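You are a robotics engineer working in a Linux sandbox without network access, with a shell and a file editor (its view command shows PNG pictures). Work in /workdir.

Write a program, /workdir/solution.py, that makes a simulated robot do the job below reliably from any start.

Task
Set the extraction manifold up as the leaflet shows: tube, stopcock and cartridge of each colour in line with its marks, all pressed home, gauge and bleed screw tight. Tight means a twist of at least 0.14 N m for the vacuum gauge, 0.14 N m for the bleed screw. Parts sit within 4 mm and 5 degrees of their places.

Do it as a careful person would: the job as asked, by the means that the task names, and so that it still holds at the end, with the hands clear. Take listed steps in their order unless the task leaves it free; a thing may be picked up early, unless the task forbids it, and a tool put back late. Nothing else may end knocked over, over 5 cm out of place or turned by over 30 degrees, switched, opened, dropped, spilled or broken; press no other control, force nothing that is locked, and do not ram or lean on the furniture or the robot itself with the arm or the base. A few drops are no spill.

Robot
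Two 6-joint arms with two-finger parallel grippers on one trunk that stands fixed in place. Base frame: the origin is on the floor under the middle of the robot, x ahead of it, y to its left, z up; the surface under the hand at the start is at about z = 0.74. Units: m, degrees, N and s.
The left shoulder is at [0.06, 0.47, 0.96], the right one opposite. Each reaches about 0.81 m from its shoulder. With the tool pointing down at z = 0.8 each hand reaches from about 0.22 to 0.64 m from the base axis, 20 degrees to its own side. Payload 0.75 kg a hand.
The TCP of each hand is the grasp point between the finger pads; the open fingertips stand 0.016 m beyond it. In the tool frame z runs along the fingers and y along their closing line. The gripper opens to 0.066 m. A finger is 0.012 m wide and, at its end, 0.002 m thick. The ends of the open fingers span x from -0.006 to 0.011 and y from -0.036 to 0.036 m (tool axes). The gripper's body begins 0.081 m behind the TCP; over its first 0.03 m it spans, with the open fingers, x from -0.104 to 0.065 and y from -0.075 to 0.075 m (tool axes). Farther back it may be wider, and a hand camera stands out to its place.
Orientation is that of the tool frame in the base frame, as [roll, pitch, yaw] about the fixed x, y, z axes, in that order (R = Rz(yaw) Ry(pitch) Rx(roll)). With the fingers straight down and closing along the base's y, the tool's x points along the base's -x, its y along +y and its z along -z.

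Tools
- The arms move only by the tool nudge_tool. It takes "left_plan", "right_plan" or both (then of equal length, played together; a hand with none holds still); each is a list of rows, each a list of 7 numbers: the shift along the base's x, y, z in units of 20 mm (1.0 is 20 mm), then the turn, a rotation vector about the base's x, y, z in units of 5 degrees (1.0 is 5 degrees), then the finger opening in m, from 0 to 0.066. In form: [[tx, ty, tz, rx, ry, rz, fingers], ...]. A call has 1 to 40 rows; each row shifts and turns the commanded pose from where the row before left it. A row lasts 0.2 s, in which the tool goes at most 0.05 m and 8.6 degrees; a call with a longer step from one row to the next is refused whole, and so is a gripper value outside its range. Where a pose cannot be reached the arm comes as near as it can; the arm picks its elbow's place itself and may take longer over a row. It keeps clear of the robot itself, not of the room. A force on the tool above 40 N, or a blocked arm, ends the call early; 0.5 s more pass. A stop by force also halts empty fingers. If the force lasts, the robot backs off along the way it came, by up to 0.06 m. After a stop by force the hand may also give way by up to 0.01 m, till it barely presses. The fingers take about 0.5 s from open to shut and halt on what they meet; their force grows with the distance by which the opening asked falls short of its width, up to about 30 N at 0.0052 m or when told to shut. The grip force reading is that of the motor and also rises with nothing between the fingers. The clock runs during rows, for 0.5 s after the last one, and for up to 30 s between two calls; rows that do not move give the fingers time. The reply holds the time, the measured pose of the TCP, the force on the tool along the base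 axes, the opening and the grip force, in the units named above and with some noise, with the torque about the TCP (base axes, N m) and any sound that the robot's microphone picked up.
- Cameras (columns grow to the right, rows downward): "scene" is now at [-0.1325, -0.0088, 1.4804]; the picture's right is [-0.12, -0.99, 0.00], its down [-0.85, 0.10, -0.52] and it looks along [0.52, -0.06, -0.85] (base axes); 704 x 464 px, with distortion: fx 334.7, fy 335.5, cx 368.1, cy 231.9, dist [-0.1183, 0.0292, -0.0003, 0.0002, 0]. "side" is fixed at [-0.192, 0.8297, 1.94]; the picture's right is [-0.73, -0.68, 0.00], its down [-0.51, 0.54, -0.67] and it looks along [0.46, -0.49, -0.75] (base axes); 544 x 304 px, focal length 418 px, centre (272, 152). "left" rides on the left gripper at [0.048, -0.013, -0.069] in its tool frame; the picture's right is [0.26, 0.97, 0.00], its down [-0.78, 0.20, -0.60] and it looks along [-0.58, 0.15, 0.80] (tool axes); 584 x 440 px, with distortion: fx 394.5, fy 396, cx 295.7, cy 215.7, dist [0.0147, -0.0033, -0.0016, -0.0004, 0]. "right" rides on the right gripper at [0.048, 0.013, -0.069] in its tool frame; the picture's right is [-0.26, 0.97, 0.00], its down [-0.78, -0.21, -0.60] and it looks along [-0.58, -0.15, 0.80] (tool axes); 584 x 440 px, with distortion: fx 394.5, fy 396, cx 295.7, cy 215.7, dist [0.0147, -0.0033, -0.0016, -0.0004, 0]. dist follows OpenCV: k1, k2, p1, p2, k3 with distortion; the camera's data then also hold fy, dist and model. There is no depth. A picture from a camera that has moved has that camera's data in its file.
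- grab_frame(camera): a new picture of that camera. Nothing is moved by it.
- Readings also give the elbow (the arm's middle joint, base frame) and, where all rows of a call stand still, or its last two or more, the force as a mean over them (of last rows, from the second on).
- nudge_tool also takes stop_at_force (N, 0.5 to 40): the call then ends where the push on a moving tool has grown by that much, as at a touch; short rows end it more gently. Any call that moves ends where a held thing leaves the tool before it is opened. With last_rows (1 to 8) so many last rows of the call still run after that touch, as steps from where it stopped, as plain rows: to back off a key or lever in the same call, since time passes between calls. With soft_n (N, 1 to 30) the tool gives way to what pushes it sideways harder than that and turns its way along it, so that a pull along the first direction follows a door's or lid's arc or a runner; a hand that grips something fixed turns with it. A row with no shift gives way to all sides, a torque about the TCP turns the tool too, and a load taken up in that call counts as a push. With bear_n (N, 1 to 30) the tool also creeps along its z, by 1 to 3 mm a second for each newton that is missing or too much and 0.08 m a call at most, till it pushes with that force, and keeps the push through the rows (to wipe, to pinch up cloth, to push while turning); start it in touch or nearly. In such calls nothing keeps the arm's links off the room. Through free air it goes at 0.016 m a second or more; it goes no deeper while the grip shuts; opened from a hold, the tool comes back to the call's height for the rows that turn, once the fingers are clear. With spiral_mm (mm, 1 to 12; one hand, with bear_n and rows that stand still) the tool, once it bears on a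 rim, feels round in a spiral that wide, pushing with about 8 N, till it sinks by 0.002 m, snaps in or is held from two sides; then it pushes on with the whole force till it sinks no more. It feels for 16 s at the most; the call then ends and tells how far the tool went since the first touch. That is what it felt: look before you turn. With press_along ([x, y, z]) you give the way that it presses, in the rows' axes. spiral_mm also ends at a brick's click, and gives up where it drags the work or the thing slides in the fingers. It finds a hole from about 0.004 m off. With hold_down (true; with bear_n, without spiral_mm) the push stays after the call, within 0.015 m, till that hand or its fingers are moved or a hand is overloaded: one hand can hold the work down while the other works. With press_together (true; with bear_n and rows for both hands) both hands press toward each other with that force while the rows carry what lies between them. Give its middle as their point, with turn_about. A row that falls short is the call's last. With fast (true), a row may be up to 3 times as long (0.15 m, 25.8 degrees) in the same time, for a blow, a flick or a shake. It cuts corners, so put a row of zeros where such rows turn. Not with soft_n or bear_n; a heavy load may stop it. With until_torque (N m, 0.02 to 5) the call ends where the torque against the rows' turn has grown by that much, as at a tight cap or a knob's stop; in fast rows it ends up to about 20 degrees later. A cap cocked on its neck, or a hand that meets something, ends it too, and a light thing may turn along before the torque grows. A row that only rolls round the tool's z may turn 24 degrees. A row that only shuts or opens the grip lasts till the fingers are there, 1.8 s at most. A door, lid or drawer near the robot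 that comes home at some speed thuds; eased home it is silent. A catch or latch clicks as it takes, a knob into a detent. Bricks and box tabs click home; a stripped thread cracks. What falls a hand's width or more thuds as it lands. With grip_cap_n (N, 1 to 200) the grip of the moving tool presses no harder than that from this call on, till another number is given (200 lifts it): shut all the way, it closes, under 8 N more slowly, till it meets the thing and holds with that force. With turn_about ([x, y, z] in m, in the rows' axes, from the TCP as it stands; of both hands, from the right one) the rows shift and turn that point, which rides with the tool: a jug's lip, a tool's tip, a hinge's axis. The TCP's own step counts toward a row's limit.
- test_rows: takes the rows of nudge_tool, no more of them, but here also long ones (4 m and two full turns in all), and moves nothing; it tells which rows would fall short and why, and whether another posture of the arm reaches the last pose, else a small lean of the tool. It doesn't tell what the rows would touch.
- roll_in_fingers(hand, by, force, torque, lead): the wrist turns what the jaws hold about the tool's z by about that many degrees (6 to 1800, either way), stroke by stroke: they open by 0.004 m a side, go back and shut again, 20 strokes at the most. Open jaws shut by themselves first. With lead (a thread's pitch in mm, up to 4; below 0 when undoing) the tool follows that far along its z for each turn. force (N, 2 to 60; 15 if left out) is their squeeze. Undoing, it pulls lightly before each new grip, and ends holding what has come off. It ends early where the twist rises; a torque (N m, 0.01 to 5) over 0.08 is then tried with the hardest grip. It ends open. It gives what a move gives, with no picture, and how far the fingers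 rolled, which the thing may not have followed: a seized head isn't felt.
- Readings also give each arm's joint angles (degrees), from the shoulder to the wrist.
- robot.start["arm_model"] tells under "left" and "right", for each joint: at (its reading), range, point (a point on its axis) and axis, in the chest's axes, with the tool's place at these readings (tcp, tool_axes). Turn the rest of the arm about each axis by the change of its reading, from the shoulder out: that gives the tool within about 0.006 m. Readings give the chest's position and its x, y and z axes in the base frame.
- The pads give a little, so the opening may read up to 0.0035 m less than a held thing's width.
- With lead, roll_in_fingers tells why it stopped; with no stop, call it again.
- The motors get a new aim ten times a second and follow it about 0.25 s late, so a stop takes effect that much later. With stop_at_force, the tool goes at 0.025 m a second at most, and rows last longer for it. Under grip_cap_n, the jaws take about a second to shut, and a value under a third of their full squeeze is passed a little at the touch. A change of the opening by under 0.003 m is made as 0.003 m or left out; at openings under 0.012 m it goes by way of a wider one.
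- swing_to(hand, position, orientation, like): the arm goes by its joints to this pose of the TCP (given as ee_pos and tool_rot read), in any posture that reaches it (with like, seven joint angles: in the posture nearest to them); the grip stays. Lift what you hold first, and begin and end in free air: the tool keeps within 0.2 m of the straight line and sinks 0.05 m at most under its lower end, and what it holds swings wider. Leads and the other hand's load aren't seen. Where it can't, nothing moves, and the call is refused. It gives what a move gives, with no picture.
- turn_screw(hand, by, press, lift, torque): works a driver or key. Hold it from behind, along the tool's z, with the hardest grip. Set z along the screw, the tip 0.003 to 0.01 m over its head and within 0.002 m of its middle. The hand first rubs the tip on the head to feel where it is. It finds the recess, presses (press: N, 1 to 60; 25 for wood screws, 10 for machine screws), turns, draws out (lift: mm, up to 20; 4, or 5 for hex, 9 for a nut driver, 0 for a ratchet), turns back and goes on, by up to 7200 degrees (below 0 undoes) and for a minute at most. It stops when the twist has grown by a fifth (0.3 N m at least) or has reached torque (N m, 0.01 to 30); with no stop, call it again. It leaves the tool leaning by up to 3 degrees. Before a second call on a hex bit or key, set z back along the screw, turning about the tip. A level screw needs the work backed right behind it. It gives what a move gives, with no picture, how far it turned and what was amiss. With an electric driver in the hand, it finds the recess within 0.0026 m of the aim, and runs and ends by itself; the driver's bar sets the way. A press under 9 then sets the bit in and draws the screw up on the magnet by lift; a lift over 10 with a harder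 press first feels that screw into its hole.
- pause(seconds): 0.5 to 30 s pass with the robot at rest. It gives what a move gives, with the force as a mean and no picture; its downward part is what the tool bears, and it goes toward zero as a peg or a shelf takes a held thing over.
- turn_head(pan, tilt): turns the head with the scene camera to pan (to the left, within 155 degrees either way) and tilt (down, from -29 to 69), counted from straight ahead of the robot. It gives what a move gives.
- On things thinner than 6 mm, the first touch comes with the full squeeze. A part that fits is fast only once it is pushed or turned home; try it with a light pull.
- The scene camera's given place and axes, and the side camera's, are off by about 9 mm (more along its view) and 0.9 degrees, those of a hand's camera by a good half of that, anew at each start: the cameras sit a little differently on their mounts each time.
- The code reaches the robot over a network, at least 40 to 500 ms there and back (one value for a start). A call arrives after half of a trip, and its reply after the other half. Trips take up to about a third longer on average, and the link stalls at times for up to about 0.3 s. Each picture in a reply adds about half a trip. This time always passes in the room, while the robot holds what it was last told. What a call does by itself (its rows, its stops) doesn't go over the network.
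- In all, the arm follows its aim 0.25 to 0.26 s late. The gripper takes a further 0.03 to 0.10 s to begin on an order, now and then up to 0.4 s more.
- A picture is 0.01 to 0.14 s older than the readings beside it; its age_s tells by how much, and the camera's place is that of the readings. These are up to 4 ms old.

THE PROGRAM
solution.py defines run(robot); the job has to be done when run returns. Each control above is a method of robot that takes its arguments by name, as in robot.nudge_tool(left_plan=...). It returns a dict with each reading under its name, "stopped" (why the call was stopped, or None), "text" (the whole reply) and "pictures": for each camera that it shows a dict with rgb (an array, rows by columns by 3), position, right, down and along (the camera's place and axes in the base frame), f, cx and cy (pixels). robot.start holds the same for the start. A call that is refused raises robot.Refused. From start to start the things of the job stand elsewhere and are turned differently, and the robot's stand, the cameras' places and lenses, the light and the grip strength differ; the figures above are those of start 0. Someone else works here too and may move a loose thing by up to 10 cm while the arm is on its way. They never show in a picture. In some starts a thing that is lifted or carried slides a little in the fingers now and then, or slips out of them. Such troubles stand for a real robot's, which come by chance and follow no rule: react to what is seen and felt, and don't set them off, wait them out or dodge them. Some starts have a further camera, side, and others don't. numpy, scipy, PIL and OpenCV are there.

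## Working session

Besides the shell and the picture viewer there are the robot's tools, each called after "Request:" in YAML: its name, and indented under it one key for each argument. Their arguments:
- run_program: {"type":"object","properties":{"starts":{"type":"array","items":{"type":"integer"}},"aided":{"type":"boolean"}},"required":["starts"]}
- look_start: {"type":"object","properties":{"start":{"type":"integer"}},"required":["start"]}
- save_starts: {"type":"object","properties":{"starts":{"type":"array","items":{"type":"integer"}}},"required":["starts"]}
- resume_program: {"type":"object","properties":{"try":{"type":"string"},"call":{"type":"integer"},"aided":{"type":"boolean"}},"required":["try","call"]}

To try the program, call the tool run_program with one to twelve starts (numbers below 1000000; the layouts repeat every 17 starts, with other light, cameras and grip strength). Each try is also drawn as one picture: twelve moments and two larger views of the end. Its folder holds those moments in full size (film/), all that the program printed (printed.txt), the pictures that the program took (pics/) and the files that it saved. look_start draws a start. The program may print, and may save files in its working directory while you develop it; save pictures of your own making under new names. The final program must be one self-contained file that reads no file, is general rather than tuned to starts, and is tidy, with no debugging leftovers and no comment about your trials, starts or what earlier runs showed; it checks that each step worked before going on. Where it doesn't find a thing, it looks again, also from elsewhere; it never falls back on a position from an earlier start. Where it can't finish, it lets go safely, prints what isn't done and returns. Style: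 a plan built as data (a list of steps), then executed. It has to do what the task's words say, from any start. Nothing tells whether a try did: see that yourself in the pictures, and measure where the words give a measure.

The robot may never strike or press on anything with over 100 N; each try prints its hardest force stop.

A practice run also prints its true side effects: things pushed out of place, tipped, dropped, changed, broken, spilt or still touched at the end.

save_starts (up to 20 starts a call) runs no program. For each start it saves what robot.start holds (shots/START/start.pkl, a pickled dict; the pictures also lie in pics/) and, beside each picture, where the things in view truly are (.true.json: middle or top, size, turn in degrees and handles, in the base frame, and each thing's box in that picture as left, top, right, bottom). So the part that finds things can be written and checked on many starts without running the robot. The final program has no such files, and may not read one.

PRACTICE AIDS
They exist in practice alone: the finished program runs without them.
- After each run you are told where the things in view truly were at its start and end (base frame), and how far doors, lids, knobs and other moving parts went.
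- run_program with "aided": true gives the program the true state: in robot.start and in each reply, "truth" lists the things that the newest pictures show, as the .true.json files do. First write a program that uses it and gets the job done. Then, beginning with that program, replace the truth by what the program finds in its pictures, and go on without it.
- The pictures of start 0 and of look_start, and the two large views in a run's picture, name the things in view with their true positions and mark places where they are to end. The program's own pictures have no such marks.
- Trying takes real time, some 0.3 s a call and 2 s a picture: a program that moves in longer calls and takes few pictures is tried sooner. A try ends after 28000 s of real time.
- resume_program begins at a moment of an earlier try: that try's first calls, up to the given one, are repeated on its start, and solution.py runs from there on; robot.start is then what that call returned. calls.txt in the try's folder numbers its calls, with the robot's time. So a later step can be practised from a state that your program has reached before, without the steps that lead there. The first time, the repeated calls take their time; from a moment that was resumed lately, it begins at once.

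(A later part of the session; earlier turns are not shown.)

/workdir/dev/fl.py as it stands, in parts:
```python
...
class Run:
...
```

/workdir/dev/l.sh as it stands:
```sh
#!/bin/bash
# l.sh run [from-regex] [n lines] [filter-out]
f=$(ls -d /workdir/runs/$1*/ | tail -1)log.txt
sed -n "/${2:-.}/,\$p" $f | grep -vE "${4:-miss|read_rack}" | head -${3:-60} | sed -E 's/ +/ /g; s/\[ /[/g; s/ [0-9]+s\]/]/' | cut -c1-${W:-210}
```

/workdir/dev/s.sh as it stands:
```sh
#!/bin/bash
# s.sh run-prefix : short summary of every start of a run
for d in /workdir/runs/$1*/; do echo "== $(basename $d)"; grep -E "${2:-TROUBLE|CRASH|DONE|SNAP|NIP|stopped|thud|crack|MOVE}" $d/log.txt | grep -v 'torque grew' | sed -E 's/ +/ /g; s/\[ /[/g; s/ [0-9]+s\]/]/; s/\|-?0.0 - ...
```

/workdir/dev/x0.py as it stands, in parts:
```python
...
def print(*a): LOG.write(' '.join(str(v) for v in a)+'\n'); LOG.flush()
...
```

Request:
run_program:
  starts: [104,105,106,107,108,109,112,113,115,116]
  aided: true

```text
start 104: the program ran to its end; ended at 1948 s after 910 calls; force stops 0; side effects: none; picture: runs/058_start104/film.png
truly, at the start (base frame, m): manifold tank middle [0.387, -0.079, 0.787], turned -160.0 degrees; tube carrier middle [0.265, 0.291, 0.782], turned -86.0 degrees; manifold lid middle [0.296, -0.337, 0.765], turned -88.0 degrees; red collection tube middle [0.419, 0.253, 0.781], turned -63.0 degrees; yellow collection tube middle [0.37, 0.352, 0.781], turned -63.0 degrees; green collection tube middle [0.436, 0.22, 0.781], turned -63.0 degrees; blue collection tube middle [0.386, 0.319, 0.781], turned -63.0 degrees; purple collection tube middle [0.403, 0.286, 0.781], turned -63.0 degrees; red stopcock middle [0.41, -0.357, 0.766], turned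 -96.0 degrees; red cartridge middle [0.515, 0.328, 0.781], turned -87.0 degrees; yellow stopcock middle [0.405, -0.394, 0.766], turned -96.0 degrees; yellow cartridge middle [0.521, 0.217, 0.781], turned -87.0 degrees; green stopcock middle [0.418, -0.283, 0.766], turned -96.0 degrees; green cartridge middle [0.517, 0.291, 0.781], turned -87.0 degrees; blue stopcock middle [0.401, -0.431, 0.766], turned -96.0 degrees; blue cartridge middle [0.513, 0.365, 0.781], turned -87.0 degrees
truly, at the end (base frame, m): manifold tank middle [0.289, -0.029, 0.787], turned -91.0 degrees; tube carrier middle [0.29, -0.031, 0.788], turned -91.0 degrees; manifold lid middle [0.288, -0.036, 0.832], turned -91.0 degrees; red collection tube middle [0.291, 0.037, 0.787], turned -120.0 degrees; yellow collection tube middle [0.29, 0.004, 0.787], turned -164.0 degrees; green collection tube middle [0.29, -0.03, 0.787], turned -117.0 degrees; blue collection tube middle [0.29, -0.065, 0.787], turned -118.0 degrees; purple collection tube middle [0.29, -0.098, 0.787], turned -119.0 degrees; red stopcock middle [0.285, 0.038, 0.867], turned -91.0 degrees; red cartridge middle [0.289, 0.037, 0.914], turned -151.0 degrees; yellow stopcock middle [0.284, 0.004, 0.867], turned -90.0 degrees; yellow cartridge middle [0.289, 0.004, 0.914], turned -121.0 degrees; green stopcock middle [0.284, -0.03, 0.867], turned -91.0 degrees; green cartridge middle [0.288, -0.03, 0.914], turned -91.0 degrees; blue stopcock middle [0.284, -0.064, 0.867], turned -91.0 degrees; blue cartridge middle [0.288, -0.064, 0.914], turned -105.0 degrees

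start 105: the program ran to its end; ended at 2133 s after 990 calls; force stops 0; side effects: none; picture: runs/058_start105/film.png
truly, at the start (base frame, m): manifold tank middle [0.423, 0.066, 0.787], turned 169.0 degrees; tube carrier middle [0.314, 0.318, 0.782], turned -91.0 degrees; manifold lid middle [0.345, -0.202, 0.765], turned 80.0 degrees; red collection tube middle [0.409, 0.211, 0.781], turned -92.0 degrees; yellow collection tube middle [0.414, 0.322, 0.781], turned -92.0 degrees; green collection tube middle [0.408, 0.174, 0.781], turned -92.0 degrees; blue collection tube middle [0.412, 0.285, 0.781], turned -92.0 degrees; purple collection tube middle [0.411, 0.248, 0.781], turned -92.0 degrees; red stopcock middle [0.473, -0.22, 0.766], turned -88.0 degrees; red cartridge middle [0.547, 0.323, 0.781], turned -102.0 degrees; yellow stopcock middle [0.475, -0.257, 0.766], turned -88.0 degrees; yellow cartridge middle [0.524, 0.214, 0.781], turned -102.0 degrees; green stopcock middle [0.471, -0.146, 0.766], turned -88.0 degrees; green cartridge middle [0.539, 0.287, 0.781], turned -102.0 degrees; blue stopcock middle [0.476, -0.294, 0.766], turned -88.0 degrees; blue cartridge middle [0.555, 0.359, 0.781], turned -102.0 degrees
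truly, at the end (base frame, m): manifold tank middle [0.342, -0.054, 0.787], turned -91.0 degrees; tube carrier middle [0.342, -0.055, 0.788], turned -91.0 degrees; manifold lid middle [0.341, -0.059, 0.832], turned -91.0 degrees; red collection tube middle [0.343, 0.013, 0.787], turned -13.0 degrees; yellow collection tube middle [0.342, -0.021, 0.787], turned -52.0 degrees; green collection tube middle [0.342, -0.056, 0.787], turned 43.0 degrees; blue collection tube middle [0.341, -0.09, 0.787], turned 44.0 degrees; purple collection tube middle [0.34, -0.124, 0.787], turned 19.0 degrees; red stopcock middle [0.338, 0.014, 0.867], turned -88.0 degrees; red cartridge middle [0.343, 0.014, 0.914], turned -175.0 degrees; yellow stopcock middle [0.337, -0.019, 0.867], turned -92.0 degrees; yellow cartridge middle [0.342, -0.02, 0.914], turned -136.0 degrees; green stopcock middle [0.336, -0.053, 0.867], turned -92.0 degrees; green cartridge middle [0.341, -0.054, 0.914], turned 164.0 degrees; blue stopcock middle [0.336, -0.087, 0.867], turned -92.0 degrees; blue cartridge middle [0.34, -0.088, 0.914], turned -133.0 degrees

start 106: the program ran to its end; ended at 1726 s after 854 calls; force stops 0; side effects: none; picture: runs/058_start106/film.png
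truly, at the start (base frame, m): manifold tank middle [0.464, -0.133, 0.787], turned -93.0 degrees; tube carrier middle [0.326, 0.245, 0.782], turned -97.0 degrees; manifold lid middle [0.302, -0.445, 0.765], turned -96.0 degrees; red collection tube middle [0.435, 0.142, 0.781], turned -85.0 degrees; yellow collection tube middle [0.424, 0.253, 0.781], turned -85.0 degrees; green collection tube middle [0.438, 0.105, 0.781], turned -85.0 degrees; blue collection tube middle [0.428, 0.216, 0.781], turned -85.0 degrees; purple collection tube middle [0.431, 0.179, 0.781], turned -85.0 degrees; red stopcock middle [0.434, -0.413, 0.766], turned -95.0 degrees; red cartridge middle [0.532, 0.189, 0.781], turned -105.0 degrees; yellow stopcock middle [0.431, -0.45, 0.766], turned -95.0 degrees; yellow cartridge middle [0.503, 0.082, 0.781], turned -105.0 degrees; green stopcock middle [0.44, -0.339, 0.766], turned -95.0 degrees; green cartridge middle [0.523, 0.154, 0.781], turned -105.0 degrees; blue stopcock middle [0.428, -0.486, 0.766], turned -95.0 degrees; blue cartridge middle [0.542, 0.225, 0.781], turned -105.0 degrees
truly, at the end (base frame, m): manifold tank middle [0.293, -0.06, 0.787], turned -93.0 degrees; tube carrier middle [0.294, -0.061, 0.788], turned -93.0 degrees; manifold lid middle [0.291, -0.066, 0.832], turned -93.0 degrees; red collection tube middle [0.298, 0.007, 0.787], turned -139.0 degrees; yellow collection tube middle [0.296, -0.027, 0.787], turned -160.0 degrees; green collection tube middle [0.294, -0.061, 0.787], turned -108.0 degrees; blue collection tube middle [0.292, -0.095, 0.787], turned -122.0 degrees; purple collection tube middle [0.29, -0.128, 0.787], turned -123.0 degrees; red stopcock middle [0.291, 0.008, 0.867], turned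 -93.0 degrees; red cartridge middle [0.296, 0.007, 0.914], turned -137.0 degrees; yellow stopcock middle [0.289, -0.026, 0.867], turned -95.0 degrees; yellow cartridge middle [0.294, -0.027, 0.914], turned -123.0 degrees; green stopcock middle [0.287, -0.06, 0.867], turned -95.0 degrees; green cartridge middle [0.292, -0.06, 0.914], turned -78.0 degrees; blue stopcock middle [0.285, -0.094, 0.867], turned -93.0 degrees; blue cartridge middle [0.29, -0.095, 0.914], turned -179.0 degrees

start 107: the program ran to its end; ended at 709 s after 292 calls; force stops 0; side effects: none; picture: runs/058_start107/film.png
truly, at the start (base frame, m): manifold tank middle [0.524, -0.037, 0.787], turned 7.0 degrees; tube carrier middle [0.383, 0.399, 0.782], turned 87.0 degrees; manifold lid middle [0.374, -0.279, 0.765], turned -89.0 degrees; red collection tube middle [0.486, 0.253, 0.781], turned -82.0 degrees; yellow collection tube middle [0.47, 0.363, 0.781], turned -82.0 degrees; green collection tube middle [0.491, 0.216, 0.781], turned -82.0 degrees; blue collection tube middle [0.475, 0.326, 0.781], turned -82.0 degrees; purple collection tube middle [0.48, 0.289, 0.781], turned -82.0 degrees; red stopcock middle [0.516, -0.275, 0.766], turned -96.0 degrees; red cartridge middle [0.658, 0.359, 0.781], turned -89.0 degrees; yellow stopcock middle [0.512, -0.312, 0.766], turned -96.0 degrees; yellow cartridge middle [0.66, 0.248, 0.781], turned -89.0 degrees; green stopcock middle [0.524, -0.201, 0.766], turned -96.0 degrees; green cartridge middle [0.659, 0.322, 0.781], turned -89.0 degrees; blue stopcock middle [0.508, -0.348, 0.766], turned -96.0 degrees; blue cartridge middle [0.658, 0.396, 0.781], turned -89.0 degrees
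truly, at the end (base frame, m): manifold tank middle [0.41, 0.055, 0.787], turned 87.0 degrees; tube carrier middle [0.409, 0.056, 0.788], turned -93.0 degrees; manifold lid middle [0.374, -0.279, 0.765], turned -89.0 degrees; red collection tube middle [0.456, 0.232, 0.748], turned 11.0 degrees; yellow collection tube middle [0.412, 0.09, 0.787], turned -154.0 degrees; green collection tube middle [0.409, 0.057, 0.787], turned -138.0 degrees; blue collection tube middle [0.407, 0.022, 0.787], turned -137.0 degrees; purple collection tube middle [0.406, -0.012, 0.787], turned -46.0 degrees; red stopcock middle [0.516, -0.275, 0.766], turned -96.0 degrees; red cartridge middle [0.658, 0.359, 0.781], turned -89.0 degrees; yellow stopcock middle [0.512, -0.312, 0.766], turned -96.0 degrees; yellow cartridge middle [0.66, 0.248, 0.781], turned -89.0 degrees; green stopcock middle [0.524, -0.201, 0.766], turned -96.0 degrees; green cartridge middle [0.659, 0.322, 0.781], turned -89.0 degrees; blue stopcock middle [0.508, -0.348, 0.766], turned -96.0 degrees; blue cartridge middle [0.658, 0.396, 0.781], turned -89.0 degrees
failed in put the tubes into the carrier no hand gets at the red tube

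start 108: the program ran to its end; ended at 1637 s after 814 calls; force stops 0; side effects: none; picture: runs/058_start108/film.png
truly, at the start (base frame, m): manifold tank middle [0.491, -0.054, 0.787], turned -105.0 degrees; tube carrier middle [0.298, 0.302, 0.782], turned -95.0 degrees; manifold lid middle [0.283, -0.06, 0.765], turned 95.0 degrees; red collection tube middle [0.399, 0.226, 0.781], turned -101.0 degrees; yellow collection tube middle [0.419, 0.335, 0.781], turned -101.0 degrees; green collection tube middle [0.392, 0.189, 0.781], turned -101.0 degrees; blue collection tube middle [0.412, 0.298, 0.781], turned -101.0 degrees; purple collection tube middle [0.406, 0.262, 0.781], turned -101.0 degrees; red stopcock middle [0.391, -0.343, 0.766], turned -87.0 degrees; red cartridge middle [0.521, 0.257, 0.781], turned -68.0 degrees; yellow stopcock middle [0.393, -0.38, 0.766], turned -87.0 degrees; yellow cartridge middle [0.563, 0.155, 0.781], turned -68.0 degrees; green stopcock middle [0.387, -0.269, 0.766], turned -87.0 degrees; green cartridge middle [0.535, 0.223, 0.781], turned -68.0 degrees; blue stopcock middle [0.395, -0.417, 0.766], turned -87.0 degrees; blue cartridge middle [0.507, 0.292, 0.781], turned -68.0 degrees
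truly, at the end (base frame, m): manifold tank middle [0.379, -0.021, 0.787], turned -86.0 degrees; tube carrier middle [0.379, -0.021, 0.788], turned -86.0 degrees; manifold lid middle [0.379, -0.027, 0.832], turned -86.0 degrees; red collection tube middle [0.374, 0.047, 0.787], turned -148.0 degrees; yellow collection tube middle [0.377, 0.012, 0.787], turned -159.0 degrees; green collection tube middle [0.38, -0.021, 0.787], turned -177.0 degrees; blue collection tube middle [0.382, -0.055, 0.787], turned 169.0 degrees; purple collection tube middle [0.385, -0.089, 0.787], turned -43.0 degrees; red stopcock middle [0.37, 0.047, 0.867], turned -86.0 degrees; red cartridge middle [0.375, 0.046, 0.914], turned -102.0 degrees; yellow stopcock middle [0.372, 0.013, 0.867], turned -87.0 degrees; yellow cartridge middle [0.376, 0.013, 0.914], turned -87.0 degrees; green stopcock middle [0.374, -0.021, 0.867], turned -87.0 degrees; green cartridge middle [0.379, -0.021, 0.914], turned -71.0 degrees; blue stopcock middle [0.376, -0.055, 0.867], turned -86.0 degrees; blue cartridge middle [0.381, -0.055, 0.914], turned -71.0 degrees

start 109: the program ran to its end; ended at 1720 s after 759 calls; force stops 2, the hardest at 40 N; side effects: none; picture: runs/058_start109/film.png
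truly, at the start (base frame, m): manifold tank middle [0.515, -0.019, 0.787], turned -50.0 degrees; tube carrier middle [0.38, 0.275, 0.782], turned 88.0 degrees; manifold lid middle [0.403, -0.314, 0.765], turned -91.0 degrees; red collection tube middle [0.505, 0.198, 0.781], turned -88.0 degrees; yellow collection tube middle [0.5, 0.309, 0.781], turned -88.0 degrees; green collection tube middle [0.506, 0.161, 0.781], turned -88.0 degrees; blue collection tube middle [0.502, 0.272, 0.781], turned -88.0 degrees; purple collection tube middle [0.503, 0.235, 0.781], turned -88.0 degrees; red stopcock middle [0.499, -0.349, 0.766], turned -103.0 degrees; red cartridge middle [0.61, 0.294, 0.781], turned -65.0 degrees; yellow stopcock middle [0.491, -0.385, 0.766], turned -103.0 degrees; yellow cartridge middle [0.656, 0.193, 0.781], turned -65.0 degrees; green stopcock middle [0.515, -0.277, 0.766], turned -103.0 degrees; green cartridge middle [0.625, 0.26, 0.781], turned -65.0 degrees; blue stopcock middle [0.483, -0.422, 0.766], turned -103.0 degrees; blue cartridge middle [0.594, 0.328, 0.781], turned -65.0 degrees
truly, at the end (base frame, m): manifold tank middle [0.417, 0.006, 0.787], turned -80.0 degrees; tube carrier middle [0.416, 0.006, 0.788], turned -81.0 degrees; manifold lid middle [0.417, 0.001, 0.832], turned -81.0 degrees; red collection tube middle [0.406, 0.072, 0.787], turned -142.0 degrees; yellow collection tube middle [0.411, 0.039, 0.787], turned -141.0 degrees; green collection tube middle [0.417, 0.006, 0.787], turned -110.0 degrees; blue collection tube middle [0.422, -0.028, 0.787], turned -170.0 degrees; purple collection tube middle [0.428, -0.062, 0.787], turned -151.0 degrees; red stopcock middle [0.4, 0.073, 0.867], turned -80.0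 degrees; red cartridge middle [0.405, 0.074, 0.914], turned -95.0 degrees; yellow stopcock middle [0.406, 0.04, 0.867], turned -81.0 degrees; yellow cartridge middle [0.411, 0.04, 0.914], turned -96.0 degrees; green stopcock middle [0.412, 0.006, 0.867], turned -81.0 degrees; green cartridge middle [0.416, 0.007, 0.914], turned -65.0 degrees; blue stopcock middle [0.417, -0.027, 0.867], turned -82.0 degrees; blue cartridge middle [0.422, -0.027, 0.914], turned -82.0 degrees

start 112: the program ran to its end; ended at 1812 s after 859 calls; force stops 1, the hardest at 42 N; side effects: none; picture: runs/058_start112/film.png
truly, at the start (base frame, m): manifold tank middle [0.459, -0.129, 0.787], turned 168.0 degrees; tube carrier middle [0.275, 0.111, 0.782], turned 76.0 degrees; manifold lid middle [0.288, -0.394, 0.765], turned -83.0 degrees; red collection tube middle [0.376, 0.154, 0.781], turned -91.0 degrees; yellow collection tube middle [0.378, 0.265, 0.781], turned -91.0 degrees; green collection tube middle [0.376, 0.117, 0.781], turned -91.0 degrees; blue collection tube middle [0.377, 0.228, 0.781], turned -91.0 degrees; purple collection tube middle [0.377, 0.191, 0.781], turned -91.0 degrees; red stopcock middle [0.394, -0.314, 0.766], turned -87.0 degrees; red cartridge middle [0.534, 0.247, 0.781], turned -75.0 degrees; yellow stopcock middle [0.395, -0.351, 0.766], turned -87.0 degrees; yellow cartridge middle [0.563, 0.14, 0.781], turned -75.0 degrees; green stopcock middle [0.39, -0.24, 0.766], turned -87.0 degrees; green cartridge middle [0.544, 0.211, 0.781], turned -75.0 degrees; blue stopcock middle [0.397, -0.388, 0.766], turned -87.0 degrees; blue cartridge middle [0.524, 0.282, 0.781], turned -75.0 degrees
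truly, at the end (base frame, m): manifold tank middle [0.295, -0.052, 0.787], turned -93.0 degrees; tube carrier middle [0.297, -0.053, 0.788], turned 88.0 degrees; manifold lid middle [0.296, -0.045, 0.832], turned 87.0 degrees; red collection tube middle [0.294, -0.121, 0.787], turned -108.0 degrees; yellow collection tube middle [0.295, -0.087, 0.787], turned -138.0 degrees; green collection tube middle [0.296, -0.053, 0.787], turned -137.0 degrees; blue collection tube middle [0.298, -0.019, 0.787], turned -138.0 degrees; purple collection tube middle [0.299, 0.016, 0.787], turned -170.0 degrees; red stopcock middle [0.297, -0.119, 0.867], turned 88.0 degrees; red cartridge middle [0.292, -0.119, 0.914], turned -64.0 degrees; yellow stopcock middle [0.298, -0.085, 0.867], turned 89.0 degrees; yellow cartridge middle [0.294, -0.085, 0.914], turned -78.0 degrees; green stopcock middle [0.3, -0.051, 0.867], turned 88.0 degrees; green cartridge middle [0.295, -0.051, 0.914], turned -108.0 degrees; blue stopcock middle [0.301, -0.017, 0.867], turned 86.0 degrees; blue cartridge middle [0.297, -0.017, 0.914], turned -108.0 degrees

start 113: the program ran to its end; ended at 1720 s after 864 calls; force stops 0; side effects: none; picture: runs/058_start113/film.png
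truly, at the start (base frame, m): manifold tank middle [0.39, -0.026, 0.787], turned 5.0 degrees; tube carrier middle [0.44, 0.419, 0.782], turned -149.0 degrees; manifold lid middle [0.283, -0.255, 0.765], turned -95.0 degrees; red collection tube middle [0.302, 0.153, 0.781], turned -105.0 degrees; yellow collection tube middle [0.331, 0.26, 0.781], turned -105.0 degrees; green collection tube middle [0.292, 0.117, 0.781], turned -105.0 degrees; blue collection tube middle [0.321, 0.224, 0.781], turned -105.0 degrees; purple collection tube middle [0.312, 0.189, 0.781], turned -105.0 degrees; red stopcock middle [0.411, -0.302, 0.766], turned -104.0 degrees; red cartridge middle [0.557, 0.227, 0.781], turned -86.0 degrees; yellow stopcock middle [0.401, -0.337, 0.766], turned -104.0 degrees; yellow cartridge middle [0.564, 0.116, 0.781], turned -86.0 degrees; green stopcock middle [0.429, -0.23, 0.766], turned -104.0 degrees; green cartridge middle [0.56, 0.19, 0.781], turned -86.0 degrees; blue stopcock middle [0.392, -0.373, 0.766], turned -104.0 degrees; blue cartridge middle [0.555, 0.264, 0.781], turned -86.0 degrees
truly, at the end (base frame, m): manifold tank middle [0.385, -0.012, 0.787], turned -74.0 degrees; tube carrier middle [0.387, -0.013, 0.788], turned 106.0 degrees; manifold lid middle [0.384, -0.006, 0.832], turned 106.0 degrees; red collection tube middle [0.407, -0.078, 0.787], turned 168.0 degrees; green collection tube middle [0.388, -0.013, 0.787], turned -119.0 degrees; blue collection tube middle [0.378, 0.02, 0.787], turned -119.0 degrees; purple collection tube middle [0.369, 0.053, 0.787], turned -140.0 degrees; red stopcock middle [0.409, -0.076, 0.867], turned 107.0 degrees; red cartridge middle [0.405, -0.077, 0.914], turned -59.0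 degrees; yellow stopcock middle [0.4, -0.043, 0.867], turned 107.0 degrees; yellow cartridge middle [0.395, -0.045, 0.914], turned -53.0 degrees; green stopcock middle [0.39, -0.01, 0.867], turned 107.0 degrees; green cartridge middle [0.386, -0.012, 0.914], turned -104.0 degrees; blue stopcock middle [0.381, 0.022, 0.867], turned 107.0 degrees; blue cartridge middle [0.377, 0.021, 0.914], turned -119.0 degrees; purple stopcock middle [0.372, 0.053, 0.867], turned 82.0 degrees

start 115: the program ran to its end; ended at 1707 s after 681 calls; force stops 0; side effects: wj cock purple is still touched; picture: runs/058_start115/film.png
truly, at the start (base frame, m): manifold tank middle [0.481, 0.019, 0.787], turned -1.0 degrees; tube carrier middle [0.379, 0.368, 0.782], turned -100.0 degrees; manifold lid middle [0.353, -0.316, 0.765], turned -97.0 degrees; red collection tube middle [0.472, 0.263, 0.781], turned -91.0 degrees; yellow collection tube middle [0.473, 0.374, 0.781], turned -91.0 degrees; green collection tube middle [0.471, 0.226, 0.781], turned -91.0 degrees; blue collection tube middle [0.472, 0.337, 0.781], turned -91.0 degrees; purple collection tube middle [0.472, 0.3, 0.781], turned -91.0 degrees; red stopcock middle [0.445, -0.31, 0.766], turned -90.0 degrees; red cartridge middle [0.564, 0.322, 0.781], turned -89.0 degrees; yellow stopcock middle [0.445, -0.347, 0.766], turned -90.0 degrees; yellow cartridge middle [0.565, 0.211, 0.781], turned -89.0 degrees; green stopcock middle [0.445, -0.236, 0.766], turned -90.0 degrees; green cartridge middle [0.564, 0.285, 0.781], turned -89.0 degrees; blue stopcock middle [0.445, -0.384, 0.766], turned -90.0 degrees; blue cartridge middle [0.563, 0.359, 0.781], turned -89.0 degrees
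truly, at the end (base frame, m): manifold tank middle [0.326, 0.011, 0.787], turned -92.0 degrees; tube carrier middle [0.325, 0.011, 0.788], turned -92.0 degrees; manifold lid middle [0.326, 0.005, 0.832], turned -92.0 degrees; red collection tube middle [0.327, 0.079, 0.787], turned -155.0 degrees; green collection tube middle [0.324, 0.011, 0.787], turned -138.0 degrees; red stopcock middle [0.324, 0.079, 0.867], turned -92.0 degrees; red cartridge middle [0.564, 0.322, 0.781], turned -89.0 degrees; yellow stopcock middle [0.323, 0.045, 0.867], turned -92.0 degrees; yellow cartridge middle [0.565, 0.211, 0.781], turned -89.0 degrees; green stopcock middle [0.321, 0.011, 0.867], turned -94.0 degrees; green cartridge middle [0.564, 0.285, 0.781], turned -89.0 degrees; blue stopcock middle [0.32, -0.023, 0.867], turned -92.0 degrees; blue cartridge middle [0.563, 0.359, 0.781], turned -89.0 degrees; purple cartridge middle [0.565, 0.248, 0.781], turned -89.0 degrees; vacuum gauge middle [0.331, 0.126, 0.867], turned -3.0 degrees; bleed screw middle [0.321, -0.105, 0.864], turned 7.0 degrees
crashed in press the stopcocks home

start 116: the program ran to its end; ended at 2059 s after 860 calls; force stops 4, the hardest at 40 N; side effects: none; picture: runs/058_start116/film.png
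truly, at the start (base frame, m): manifold tank middle [0.472, -0.05, 0.787], turned -177.0 degrees; tube carrier middle [0.307, 0.176, 0.782], turned -90.0 degrees; manifold lid middle [0.333, -0.305, 0.765], turned 95.0 degrees; red collection tube middle [0.464, 0.209, 0.781], turned -66.0 degrees; yellow collection tube middle [0.418, 0.311, 0.781], turned -66.0 degrees; green collection tube middle [0.479, 0.176, 0.781], turned -66.0 degrees; blue collection tube middle [0.433, 0.277, 0.781], turned -66.0 degrees; purple collection tube middle [0.448, 0.243, 0.781], turned -66.0 degrees; red stopcock middle [0.433, -0.383, 0.766], turned -89.0 degrees; red cartridge middle [0.568, 0.273, 0.781], turned -98.0 degrees; yellow stopcock middle [0.433, -0.42, 0.766], turned -89.0 degrees; yellow cartridge middle [0.552, 0.163, 0.781], turned -98.0 degrees; green stopcock middle [0.431, -0.309, 0.766], turned -89.0 degrees; green cartridge middle [0.562, 0.237, 0.781], turned -98.0 degrees; blue stopcock middle [0.434, -0.457, 0.766], turned -89.0 degrees; blue cartridge middle [0.573, 0.31, 0.781], turned -98.0 degrees
truly, at the end (base frame, m): manifold tank middle [0.368, -0.034, 0.787], turned -68.0 degrees; tube carrier middle [0.37, -0.035, 0.788], turned -68.0 degrees; manifold lid middle [0.37, -0.041, 0.832], turned -68.0 degrees; red collection tube middle [0.345, 0.028, 0.787], turned -23.0 degrees; yellow collection tube middle [0.357, -0.003, 0.787], turned -13.0 degrees; green collection tube middle [0.37, -0.035, 0.787], turned -17.0 degrees; blue collection tube middle [0.382, -0.066, 0.787], turned -15.0 degrees; purple collection tube middle [0.396, -0.098, 0.787], turned -17.0 degrees; red stopcock middle [0.338, 0.026, 0.867], turned -68.0 degrees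; red cartridge middle [0.342, 0.027, 0.914], turned -127.0 degrees; yellow stopcock middle [0.351, -0.006, 0.867], turned -69.0 degrees; yellow cartridge middle [0.355, -0.004, 0.914], turned -113.0 degrees; green stopcock middle [0.364, -0.037, 0.867], turned -69.0 degrees; green cartridge middle [0.368, -0.036, 0.914], turned -67.0 degrees; blue stopcock middle [0.377, -0.069, 0.867], turned -67.0 degrees; blue cartridge middle [0.381, -0.067, 0.914], turned -113.0 degrees
```

```bash
cd /workdir/dev; for s in 107 113 115; do W=190 ./s.sh 058_start$s 'TROUBLE|CRASH|DONE|stopped|FOUND|RESCUE|SPOT|DROP'; done | awk '!s[substr($0,index($0," "))]++' | head -70
```

```text
== 058_start107
[0] DROPS {'red tube': [22], 'gauge': [16]}
[187] FORCED DROP
[187] TROUBLE Trouble the red tube has slipped out of the fingers @ send:1853<glide:954<_glide:2944<go:995<travel:1430<sight:1906<insert:2051<_ins:3004<deliver:2721<fit:2710
[194] FOUND red tube (463.9 193.9 748.5|-88.3 -16.7 0.7) lean 90 centre [0.456 0.236 0.749]
[194] TROUBLE Trouble no hand gets at the red tube @ rescue:2552<retrieve:2810<recover:2843
[207] FOUND red tube (463.7 194.3 746.5|-74.7 -48.6 -35.3) lean 87 centre [0.456 0.236 0.749]
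[207] RESCUE left cost 2.68 to None (487.3 495.7 747.5|-29.5 -94.4 72.8) grip (5.6 -11.8 61.7|-52.1 -82.2 -49.3) tool (445.7 253.0 761.8|102.0 120.0 32.1) leans 30 87
[215] TROUBLE Trouble the left hand does not get into line with the red tube @ line_up:1930<descend:1919<fetch:1970<retrieve:2812<recover:2843
[220] FOUND red tube (464.8 193.6 748.9|-75.8 -54.1 -38.5) lean 91 centre [0.457 0.235 0.748]
[227] FOUND red tube (464.5 193.7 748.7|-82.5 -37.1 -21.6) lean 90 centre [0.457 0.236 0.749]
[240] FOUND red tube (457.2 191.9 756.8|-87.5 56.3 50.5) lean 99 centre [0.456 0.234 0.75 ]
[245] FOUND red tube (464.0 193.6 750.5|-34.9 -101.6 -91.0) lean 92 centre [0.457 0.235 0.749]
[253] FOUND red tube (463.6 193.7 750.6|-22.5 127.4 123.2) lean 93 centre [0.457 0.236 0.749]
[266] FOUND red tube (463.8 194.3 747.8|-67.9 -62.9 -49.5) lean 89 centre [0.456 0.236 0.749]
[271] FOUND red tube (465.0 193.9 748.4|-19.7 -108.7 -102.8) lean 90 centre [0.457 0.236 0.748]
[279] FOUND red tube (466.3 194.7 745.3|-44.9 -84.1 -77.5) lean 86 centre [0.457 0.236 0.748]
[292] FOUND red tube (465.8 195.1 744.6|-66.7 -58.5 -46.7) lean 86 centre [0.457 0.237 0.748]
== 058_start113
[0] DROPS {'yellow cartridge': [9], 'bleed screw': [22]}
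[53] TROUBLE Moved the carrier has moved @ look:1323<sight:1908<fetch:1967<fit:2709
[94] nudge l 8 go<rise<fetch<fit F [-1.4 1.3 -1.6] w0.0 z856.8 stopped in row 6 (left hand): the held thing left the tool; the commanded pose is now the measured one
[94] TROUBLE Trouble the red tube has slipped out of the fingers @ send:1853<glide:954<_glide:2944<go:995<rise:1944<fetch:1983<fit:2709
[99] FOUND red tube (299.3 168.7 745.5|0.4 0.8 -106.3) lean 1 centre [0.299 0.168 0.788]
[367] TROUBLE Trouble the bleed screw has slipped out of the fingers @ send:1853<glide:954<_glide:2944<go:995<travel:1430<sight:1906<insert:2051<_ins:3004<deliver:2721<fit:2710<screw_in:2773
[373] FOUND brass bleed screw (417.6 -15.8 845.5|3.6 -8.6 -45.3) lean 9 centre [0.415 -0.016 0.862]
[373] RESCUE right cost 0.14 to screw rack (-33.0 0.0 10.0 75.0) grip (-0.0 -0.1 29.3|-81.7 140.8 13.8) tool (412.8 -15.8 874.4|-20.2 150.6 1.7) leans 28 19
[376] TROUBLE Lost the brass bleed screw was not found @ sight:1912<fetch:1967<retrieve:2812<recover:2843
[381] FOUND brass bleed screw (415.2 -21.6 846.1|0.5 -4.5 -70.4) lean 4 centre [0.414 -0.021 0.863]
[381] RESCUE right cost 0.09 to screw rack (-33.0 0.0 10.0 45.0) grip (0.0 0.7 29.3|-117.7 123.9 12.4) tool (414.0 -20.4 875.4|-24.3 162.9 -1.2) leans 15 12
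[414] FOUND brass bleed screw (555.5 -145.9 751.3|-1.9 -0.2 -98.8) lean 2 centre [0.556 -0.146 0.768]
[740] TROUBLE Trouble the yellow cartridge has slipped out of the fingers @ send:1853<glide:954<_glide:2944<go:995<travel:1430<sight:1906<insert:2051<_ins:3004<deliver:2721<fit:2710
[745] FOUND yellow cartridge (563.0 117.6 743.5|-2.5 -0.5 -85.5) lean 2 centre [0.564 0.119 0.785]
[864] DONE
== 058_start115
[0] DROPS {'purple stopcock': [26], 'yellow cartridge': [22]}
[533] TROUBLE Trouble the purple stopcock has slipped out of the fingers @ send:1853<glide:954<_glide:2944<go:995<travel:1430<sight:1906<insert:2051<_ins:3004<deliver:2721<fit:2710
[681] CRASH Hopeless('the purple stopcock is nowhere on the bench') search:2798<retrieve:2805<recover:2843
```

```bash
cd /workdir/dev; grep -nE '===== purple stopcock' /workdir/runs/058_start113/log.txt | cut -c1-150; W=170 ./l.sh 058_start113 '===== purple stopcock' 90 'miss|regard_load<regard_load<glance|glance<look' | grep -vE 'nudge . [0-9]+ go<' | head -60; ls /workdir/runs/058_start115/film
```

```text
1187:[536 1192s] ===== purple stopcock right cost 0.51 tilt 28 head -90 turns 0 0
[536] ===== purple stopcock right cost 0.51 tilt 28 head -90 turns 0 0
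[540] fit p176 find<look<sight<fetch s0.98 w0.94 d0.34 n351 ch [0.4 -1.4 -1.7] [-0.1 0.2 0.1]
[540] fit p176 stance<askew<fetch<fit s0.89 w0.89 d1.49 n42 ch [0. -0.1 0.3] [-0.7 0.1 0. ]
[540] fit p176 stance<askew<fetch<fit s0.89 w0.89 d1.49 n41 ch [0.1 -0.1 0.3] [-0.6 -0.2 0. ]
[540] fit p176 stance<askew<fetch<fit s0.79 w0.25 d1.47 n48 ch [-0. -0.1 0.4] [-0.7 0.4 -1.9]
[540] fit p176 stance<askew<fetch<fit s0.75 w0.25 d1.49 n50 ch [0. -0.1 0.3] [-0.5 -0.4 -0.6]
[540] fit p176 stance<askew<fetch<fit s0.71 w0.28 d1.49 n51 ch [-0.1 -0.1 0.3] [-0.4 0.6 -0.4]
[540] fit p176 stance<askew<fetch<fit s0.71 w0.33 d1.48 n53 ch [0.1 -0. 0.3] [-0.4 -0.6 0.1]
[540] fit p176 stance<askew<fetch<fit s0.70 w0.35 d1.50 n49 ch [-0. -0.1 0.3] [-0.2 0.6 -0. ]
[540] CHECK stopcock rack stopcock (0.0 -0.1 0.3|-0.7 0.1 0.0) s0.89
[547] nudge r 1 grip<close_on<fetch<fit F [3.8 1.2 0.2] w11.1 z784.7
[549] fit p180 regard_load<regard_load<fetch<fit s0.85 w0.82 d1.16 n52 ch [0.2 -0.5 -0. ] [-0.9 0.3 0.1]
[552] fit p181 regard_load<regard_load<look<sight s0.72 w0.55 d1.37 n42 ch [0.2 -0.5 -0.1] [-1.1 0.2 0.1]
[552] fit p181 find<look<sight<insert s0.78 w0.48 d0.57 n395 ch [-4.1 0. 0.9] [0.1 -0.1 -0.3]
[552] fit p181 find<look<sight<insert s0.78 w0.48 d0.57 n395 ch [4.1 7. 0.8] [0.1 -0.1 -0.3]
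[552] fit p181 find<look<sight<insert s0.17 w0.14 d1.58 n293 ch [0. 2.1 -0.2] [0. 0. 0.9]
[552] fit p181 find<look<sight<insert s0.79 w0.58 d0.56 n395 ch [-3.5 -1.8 0.9] [0.2 0.1 11.4]
[556] over (0, 0) (0.2 -0.3 12.1|-0.1 -0.4 -0.2)
[556] TRUE unseen lid purple stopcock
[557] nudge r 6 push<snap_in<insert<deliver F [-0.7 0.2 9.2] w10.6 z884.9
[558] fit p184 glance<snap_in<insert<deliver s0.86 w0.35 d0.52 n335 ch [0. 0.4 -0.4] [0. -0. 0.2]
[558] load (-0.4 0.6 2.2|0.2 0.1 -0.1) slid (-0.1 -1.5 -0.0|-0.8 -0.0 -0.1)
[558] TRUE unseen lid purple stopcock
[559] nudge r 6 push<snap_in<insert<deliver F [0.1 0.8 18.8] w10.6 z884.3
[559] PUSH 10 False
[560] fit p185 glance<snap_in<insert<deliver s0.84 w0.61 d0.37 n332 ch [0.1 0.1 0.4] [0.1 -0.1 0.1]
[560] load (0.4 -0.5 1.3|-0.4 0.4 0.3) slid (-0.1 -1.6 -0.1|-0.7 -0.0 -0.1)
[560] TRUE unseen lid purple stopcock
[561] nudge r 6 push<snap_in<insert<deliver F [-3.6 -2.1 23.5] w10.6 z883.6 heard: snap
[561] PUSH 16 True
[562] nudge r 3 ease<snap_in<insert<deliver F [3.7 10.4 1.4] w10.6 z884.0
[562] TRUE unseen lid purple stopcock
[563] nudge r 1 grip<let_go<insert<deliver F [3.3 7.5 0.8] w22.7 z884.1
[565] fit p186 glance<check_part<insert<deliver s0.87 w0.38 d0.70 n277 ch [-0.7 -0.8 -0.2] [0.1 -0.1 -0.2]
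[565] fit p186 stance<check_part<insert<deliver s0.90 w0.90 d1.13 n58 ch [0.4 -0.1 0.7] [-0.3 0.2 0. ]
[565] fit p186 stance<check_part<insert<deliver s0.90 w0.90 d1.14 n58 ch [0.4 0.1 0.7] [-0.4 0. 0. ]
[565] fit p186 stance<check_part<insert<deliver s0.70 w0.10 d1.17 n58 ch [0.4 -0.2 0.7] [-0.2 0.4 -0.2]
[565] fit p186 stance<check_part<insert<deliver s0.77 w0.08 d1.18 n65 ch [0.3 0.2 0.7] [-0.4 -0.1 0.2]
[565] fit p186 stance<check_part<insert<deliver s0.75 w0.10 d1.18 n67 ch [0.3 -0.4 0.7] [-0. 0.4 0.2]
[565] fit p186 stance<check_part<insert<deliver s0.70 w0.11 d1.18 n64 ch [0.2 0.3 0.7] [-0.3 -0.2 -0.2]
[565] fit p186 stance<check_part<insert<deliver s0.73 w0.11 d1.15 n73 ch [0.1 -0.5 0.7] [-0. 0.4 -0.4]
[565] CHECK lid stopcock (0.4 -0.1 0.7|-0.3 0.2 0.0) s0.90
[565] TRUE unseen lid purple stopcock
[566] CK 566 step 9
[566] ===== blue stopcock right cost 0.48 tilt 20 head -90 turns 0 0
[570] fit p187 find<look<sight<fetch s0.98 w0.98 d0.54 n340 ch [1.2 -1.1 -1. ] [-0.2 0.3 0. ]
[570] fit p187 stance<askew<fetch<fit s0.88 w0.88 d1.60 n38 ch [0. -0. 0.2] [-0.6 0.1 -0. ]
[570] fit p187 stance<askew<fetch<fit s0.89 w0.89 d1.59 n41 ch [0. -0. 0.2] [-0.6 -0.2 -0. ]
[570] fit p187 stance<askew<fetch<fit s0.78 w0.33 d1.63 n41 ch [0. -0. 0.2] [-0.5 0.2 -0.1]
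[570] fit p187 stance<askew<fetch<fit s0.77 w0.29 d1.60 n43 ch [0. -0. 0.2] [-0.5 -0.4 -0.1]
[570] fit p187 stance<askew<fetch<fit s0.72 w0.21 d1.60 n48 ch [-0. -0. 0.2] [-0.4 0.5 0.1]
[570] fit p187 stance<askew<fetch<fit s0.68 w0.26 d1.62 n42 ch [0. -0. 0.3] [-0.3 -0.6 -0. ]
[570] fit p187 stance<askew<fetch<fit s0.75 w0.41 d1.60 n47 ch [-0. -0. 0.2] [-0.2 0.6 0. ]
[570] CHECK stopcock rack stopcock (0.0 -0.0 0.2|-0.6 0.1 -0.0) s0.88
[575] nudge r 1 grip<close_on<fetch<fit F [0. -0.4 6.8] w11.1 z782.6
[577] fit p190 regard_load<regard_load<fetch<fit s0.81 w0.81 d1.45 n51 ch [-0.7 -0.4 0.1] [-1.2 -0.1 -0.1]
[580] fit p191 regard_load<regard_load<look<sight s0.80 w0.72 d1.42 n46 ch [-0.7 -0.3 0.1] [-1.1 -0. -0.1]
[580] fit p191 find<look<sight<insert s0.96 w0.53 d0.55 n325 ch [0.8 1.2 2.5] [-0.3 -0.2 0.1]
[584] over (0, 0) (0.3 1.0 12.7|0.1 -0.0 -0.1)
[584] TRUE blue stopcock in lid [28. -3.9 140. ] yaw 0.0 tilts 0 1 foot [0.861, 0.898] base [0.383, -0.005, 0.832] 106.0
00_0s.png
01_41s.png
02_101s.png
03_159s.png
04_263s.png
05_366s.png
06_580s.png
07_821s.png
08_1016s.png
09_1198s.png
10_1490s.png
11_1707s.png
```

View /workdir/runs/058_start115/film.png

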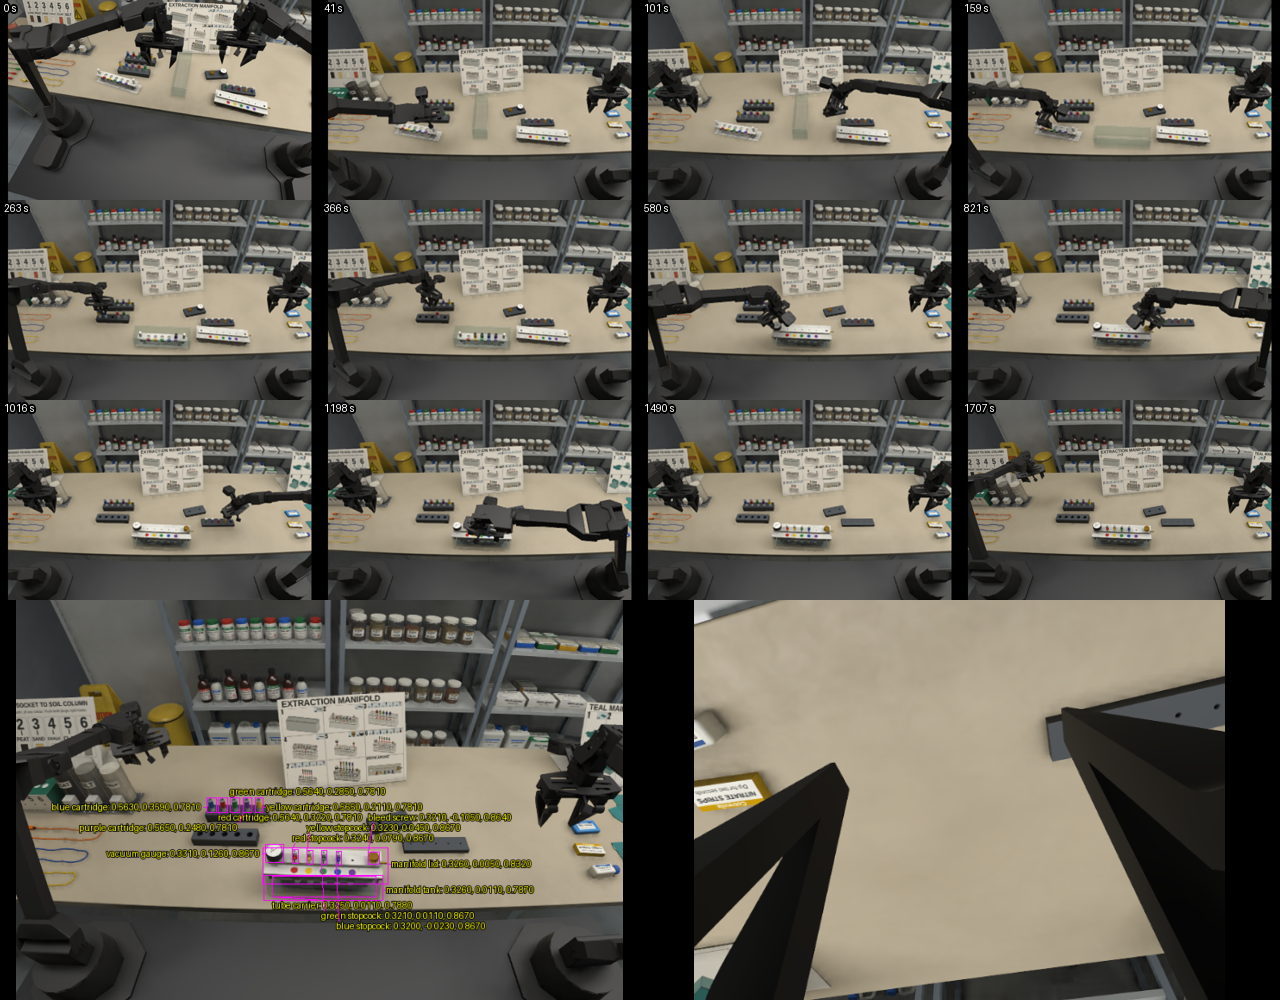

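```bash
cd /workdir/dev; cat > t114.py <<'EOF'
from fl import *
L=Run('058_start113'); last=None
for r in L.fits:
    if r['n']<0 or r['call']<560 or not r['truth']: continue
    t=[t for t in r['truth'] if t['name']=='purple stopcock']
    if t and (t[0]['yaw'],r['call'])!=last and (last is None or t[0]['yaw']!=last[0]): last=(t[0]['yaw'],r['call']); print(r['n'],r['call'],r['who'],t[0]['yaw'],t[0]['centre'])
EOF
python t114.py; grep -E '=====' /workdir/runs/058_start113/log.txt | tail -12 | cut -c1-120
```

```text
[414 834s] ===== bleed screw right cost 0.18 tilt 30 head -0 turns 120 -45
[536 1192s] ===== purple stopcock right cost 0.51 tilt 28 head -90 turns 0 0
[566 1246s] ===== blue stopcock right cost 0.48 tilt 20 head -90 turns 0 0
[594 1293s] ===== green stopcock right cost 0.28 tilt 0 head 78 turns 0 0
[634 1351s] ===== yellow stopcock right cost 0.20 tilt 0 head 78 turns 0 0
[666 1406s] ===== red stopcock right cost 0.21 tilt 0 head 78 turns 0 0
[696 1458s] ===== red cartridge left cost 0.21 tilt 35 head -0 turns 0 -165
[728 1513s] ===== yellow cartridge left cost 0.15 tilt 28 head -0 turns 0 -165
[745 1542s] ===== yellow cartridge left cost 0.17 tilt 35 head -0 turns 0 -165
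[778 1595s] ===== green cartridge left cost 0.04 tilt 20 head -0 turns 45 -165
[806 1635s] ===== blue cartridge left cost 0.01 tilt 10 head -0 turns 60 -165
[834 1673s] ===== purple cartridge left cost 0.04 tilt 20 head -0 turns 60 -165
```

```bash
cd /workdir/dev; grep -E 'fit p[0-9]+ (glance<check_part|find<look<sight<insert)' /workdir/runs/058_start113/log.txt | sed -E 's/ +/ /g' | awk '{print $1,$4,$5}' | uniq | tail -24 | tr '\n' ';'; W=170 ./l.sh 058_start113 '===== blue stopcock' 200 'miss|regard_load|stance' | grep -vE 'nudge . [0-9]+ go<' | sed -n 1,45p
```

```text
[514 p172 glance<check_part<tighten<screw_in;[520 p173 glance<check_part<tighten<screw_in;[525 p174 glance<check_part<tighten<screw_in;[535 p175 glance<check_part<tighten<screw_in;[552 p181 find<look<sight<insert;[565 p186 glance<check_part<insert<deliver;[580 p191 find<look<sight<insert;[593 p196 glance<check_part<insert<deliver;[610 p201 find<look<sight<insert;[633 p207 glance<check_part<insert<deliver;[648 p212 find<look<sight<insert;[665 p219 glance<check_part<insert<deliver;[680 p224 find<look<sight<insert;[695 p229 glance<check_part<insert<deliver;[710 p234 find<look<sight<insert;[727 p240 glance<check_part<insert<deliver;[761 p252 find<look<sight<insert;[777 p257 glance<check_part<insert<deliver;[791 p262 find<look<sight<insert;[805 p267 glance<check_part<insert<deliver;[820 p273 find<look<sight<insert;[833 p278 glance<check_part<insert<deliver;[847 p283 find<look<sight<insert;[862 p289 glance<check_part<insert<deliver;[566] ===== blue stopcock right cost 0.48 tilt 20 head -90 turns 0 0
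[570] fit p187 find<look<sight<fetch s0.98 w0.98 d0.54 n340 ch [1.2 -1.1 -1. ] [-0.2 0.3 0. ]
[570] CHECK stopcock rack stopcock (0.0 -0.0 0.2|-0.6 0.1 -0.0) s0.88
[572] fit p188 glance<look<line_up<descend s0.98 w0.98 d0.32 n280 ch [-0. 0.5 0.1] [-0. 0.2 0.2]
[574] fit p189 glance<look<line_up<descend s0.97 w0.95 d0.27 n311 ch [0.2 -0.5 -0. ] [-0.3 0.2 0. ]
[575] nudge r 1 grip<close_on<fetch<fit F [0. -0.4 6.8] w11.1 z782.6
[580] fit p191 find<look<sight<insert s0.96 w0.53 d0.55 n325 ch [0.8 1.2 2.5] [-0.3 -0.2 0.1]
[582] fit p192 glance<look<line_up<descend s0.95 w0.94 d0.36 n358 ch [-0.1 -0.3 -0.8] [0.4 -0.1 -0.1]
[584] fit p193 glance<look<line_up<descend s0.93 w0.86 d0.34 n387 ch [0.2 0.1 -0.2] [0.4 -0. -0.1]
[584] over (0, 0) (0.3 1.0 12.7|0.1 -0.0 -0.1)
[584] TRUE blue stopcock in lid [28. -3.9 140. ] yaw 0.0 tilts 0 1 foot [0.861, 0.898] base [0.383, -0.005, 0.832] 106.0
[585] nudge r 6 push<snap_in<insert<deliver F [0.1 1.1 9.8] w11.1 z885.4
[586] fit p194 glance<snap_in<insert<deliver s0.84 w0.70 d0.35 n364 ch [-0.4 0.7 0.2] [0.3 0. 0.1]
[586] load (-0.2 -0.5 1.2|-0.0 0.3 -0.1) slid (0.2 -1.1 0.4|-1.0 -0.5 -0.2)
[586] TRUE blue stopcock in lid [28.7 -5.1 128. ] yaw 0.0 tilts 0 1 foot [0.85, 0.886] base [0.383, -0.006, 0.832] 106.0
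[587] nudge r 6 push<snap_in<insert<deliver F [2.1 6.3 19.1] w11.1 z885.1
[587] PUSH 10 False
[588] fit p195 glance<snap_in<insert<deliver s0.80 w0.65 d0.35 n377 ch [-0. 0. -0.] [0.3 0. 0.1]
[588] load (0.2 -0.9 0.9|-0.3 0.3 0.1) slid (0.1 -1.2 0.4|-1.1 -0.4 -0.3)
[588] TRUE blue stopcock in lid [28.7 -5.1 128. ] yaw 1.0 tilts 0 0 foot [0.85, 0.886] base [0.383, -0.006, 0.832] 106.0
[589] nudge r 6 push<snap_in<insert<deliver F [3.2 8.5 23.5] w11.1 z884.0 heard: snap
[589] PUSH 16 True
[590] nudge r 3 ease<snap_in<insert<deliver F [-0.1 0. -3. ] w11.1 z884.3
[590] TRUE blue stopcock in lid [28. -3.9 127. ] yaw 1.0 tilts 0 0 foot [0.849, 0.885] base [0.383, -0.006, 0.832] 106.0
[591] nudge r 1 grip<let_go<insert<deliver F [4. 7.1 -0.2] w23.0 z884.3
[593] fit p196 glance<check_part<insert<deliver s0.87 w0.82 d0.36 n395 ch [-0.6 0.4 -0. ] [0.4 0. 0. ]
[593] CHECK lid stopcock (-0.1 -0.4 0.2|-0.3 0.1 0.0) s0.90
[593] TRUE blue stopcock in lid [28. -3.9 127. ] yaw 1.0 tilts 0 0 foot [0.849, 0.885] base [0.383, -0.006, 0.832] 106.0
[594] CK 594 step 9
[594] ===== green stopcock right cost 0.28 tilt 0 head 78 turns 0 0
[596] fit p197 find<look<sight<fetch s0.96 w0.94 d0.69 n282 ch [-0.6 1.8 -1.2] [-0.1 0. 0.3]
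[596] CHECK stopcock rack stopcock (-0.1 0.0 0.2|-0.0 -0.0 -0.7) s0.86
[598] fit p198 glance<look<line_up<descend s0.94 w0.92 d0.44 n266 ch [0.1 -0. -0.3] [-0.1 -0.1 -0.1]
[604] fit p199 glance<look<line_up<descend s0.95 w0.86 d0.43 n239 ch [-0.1 -0.1 -0.1] [-0.2 -0.1 0.1]
[605] nudge r 1 grip<close_on<fetch<fit F [-1. -1.3 0.1] w10.8 z783.1
[610] fit p201 find<look<sight<insert s0.87 w0.84 d0.37 n340 ch [0.5 0.2 0.7] [-0.6 -0.4 0.2]
[613] fit p202 glance<look<line_up<descend s0.86 w0.76 d0.41 n320 ch [-0.2 0.1 -0.1] [-0.4 -0.4 0.1]
[620] fit p203 glance<look<line_up<descend s0.84 w0.66 d0.35 n322 ch [0.3 -0.2 0.1] [-0.5 -0.4 0.1]
[624] fit p204 glance<look<line_up<descend s0.84 w0.64 d0.35 n320 ch [0.1 -0. -0.2] [-0.4 -0.4 -0. ]
[624] over (0, 0) (-0.1 0.2 13.3|-0.1 0.2 0.2)
[624] TRUE green stopcock in lid [-5.5 -4.7 141. ] yaw 1.0 tilts 0 1 foot [0.862, 0.899] base [0.383, -0.006, 0.832] 106.0
[625] nudge r 6 push<snap_in<insert<deliver F [5.3 7.2 9.5] w10.6 z885.6
[626] fit p205 glance<snap_in<insert<deliver s0.80 w0.46 d0.32 n280 ch [-0.3 0.3 0.8] [-0. -0.2 0.1]
[626] load (0.2 0.5 0.1|0.3 0.2 -0.5) slid (0.3 -0.1 0.6|-0.5 -0.0 5.4)
[626] TRUE green stopcock in lid [-5.2 -3.7 128. ] yaw 1.0 tilts 0 1 foot [0.85, 0.886] base [0.383, -0.006, 0.832] 106.0
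```

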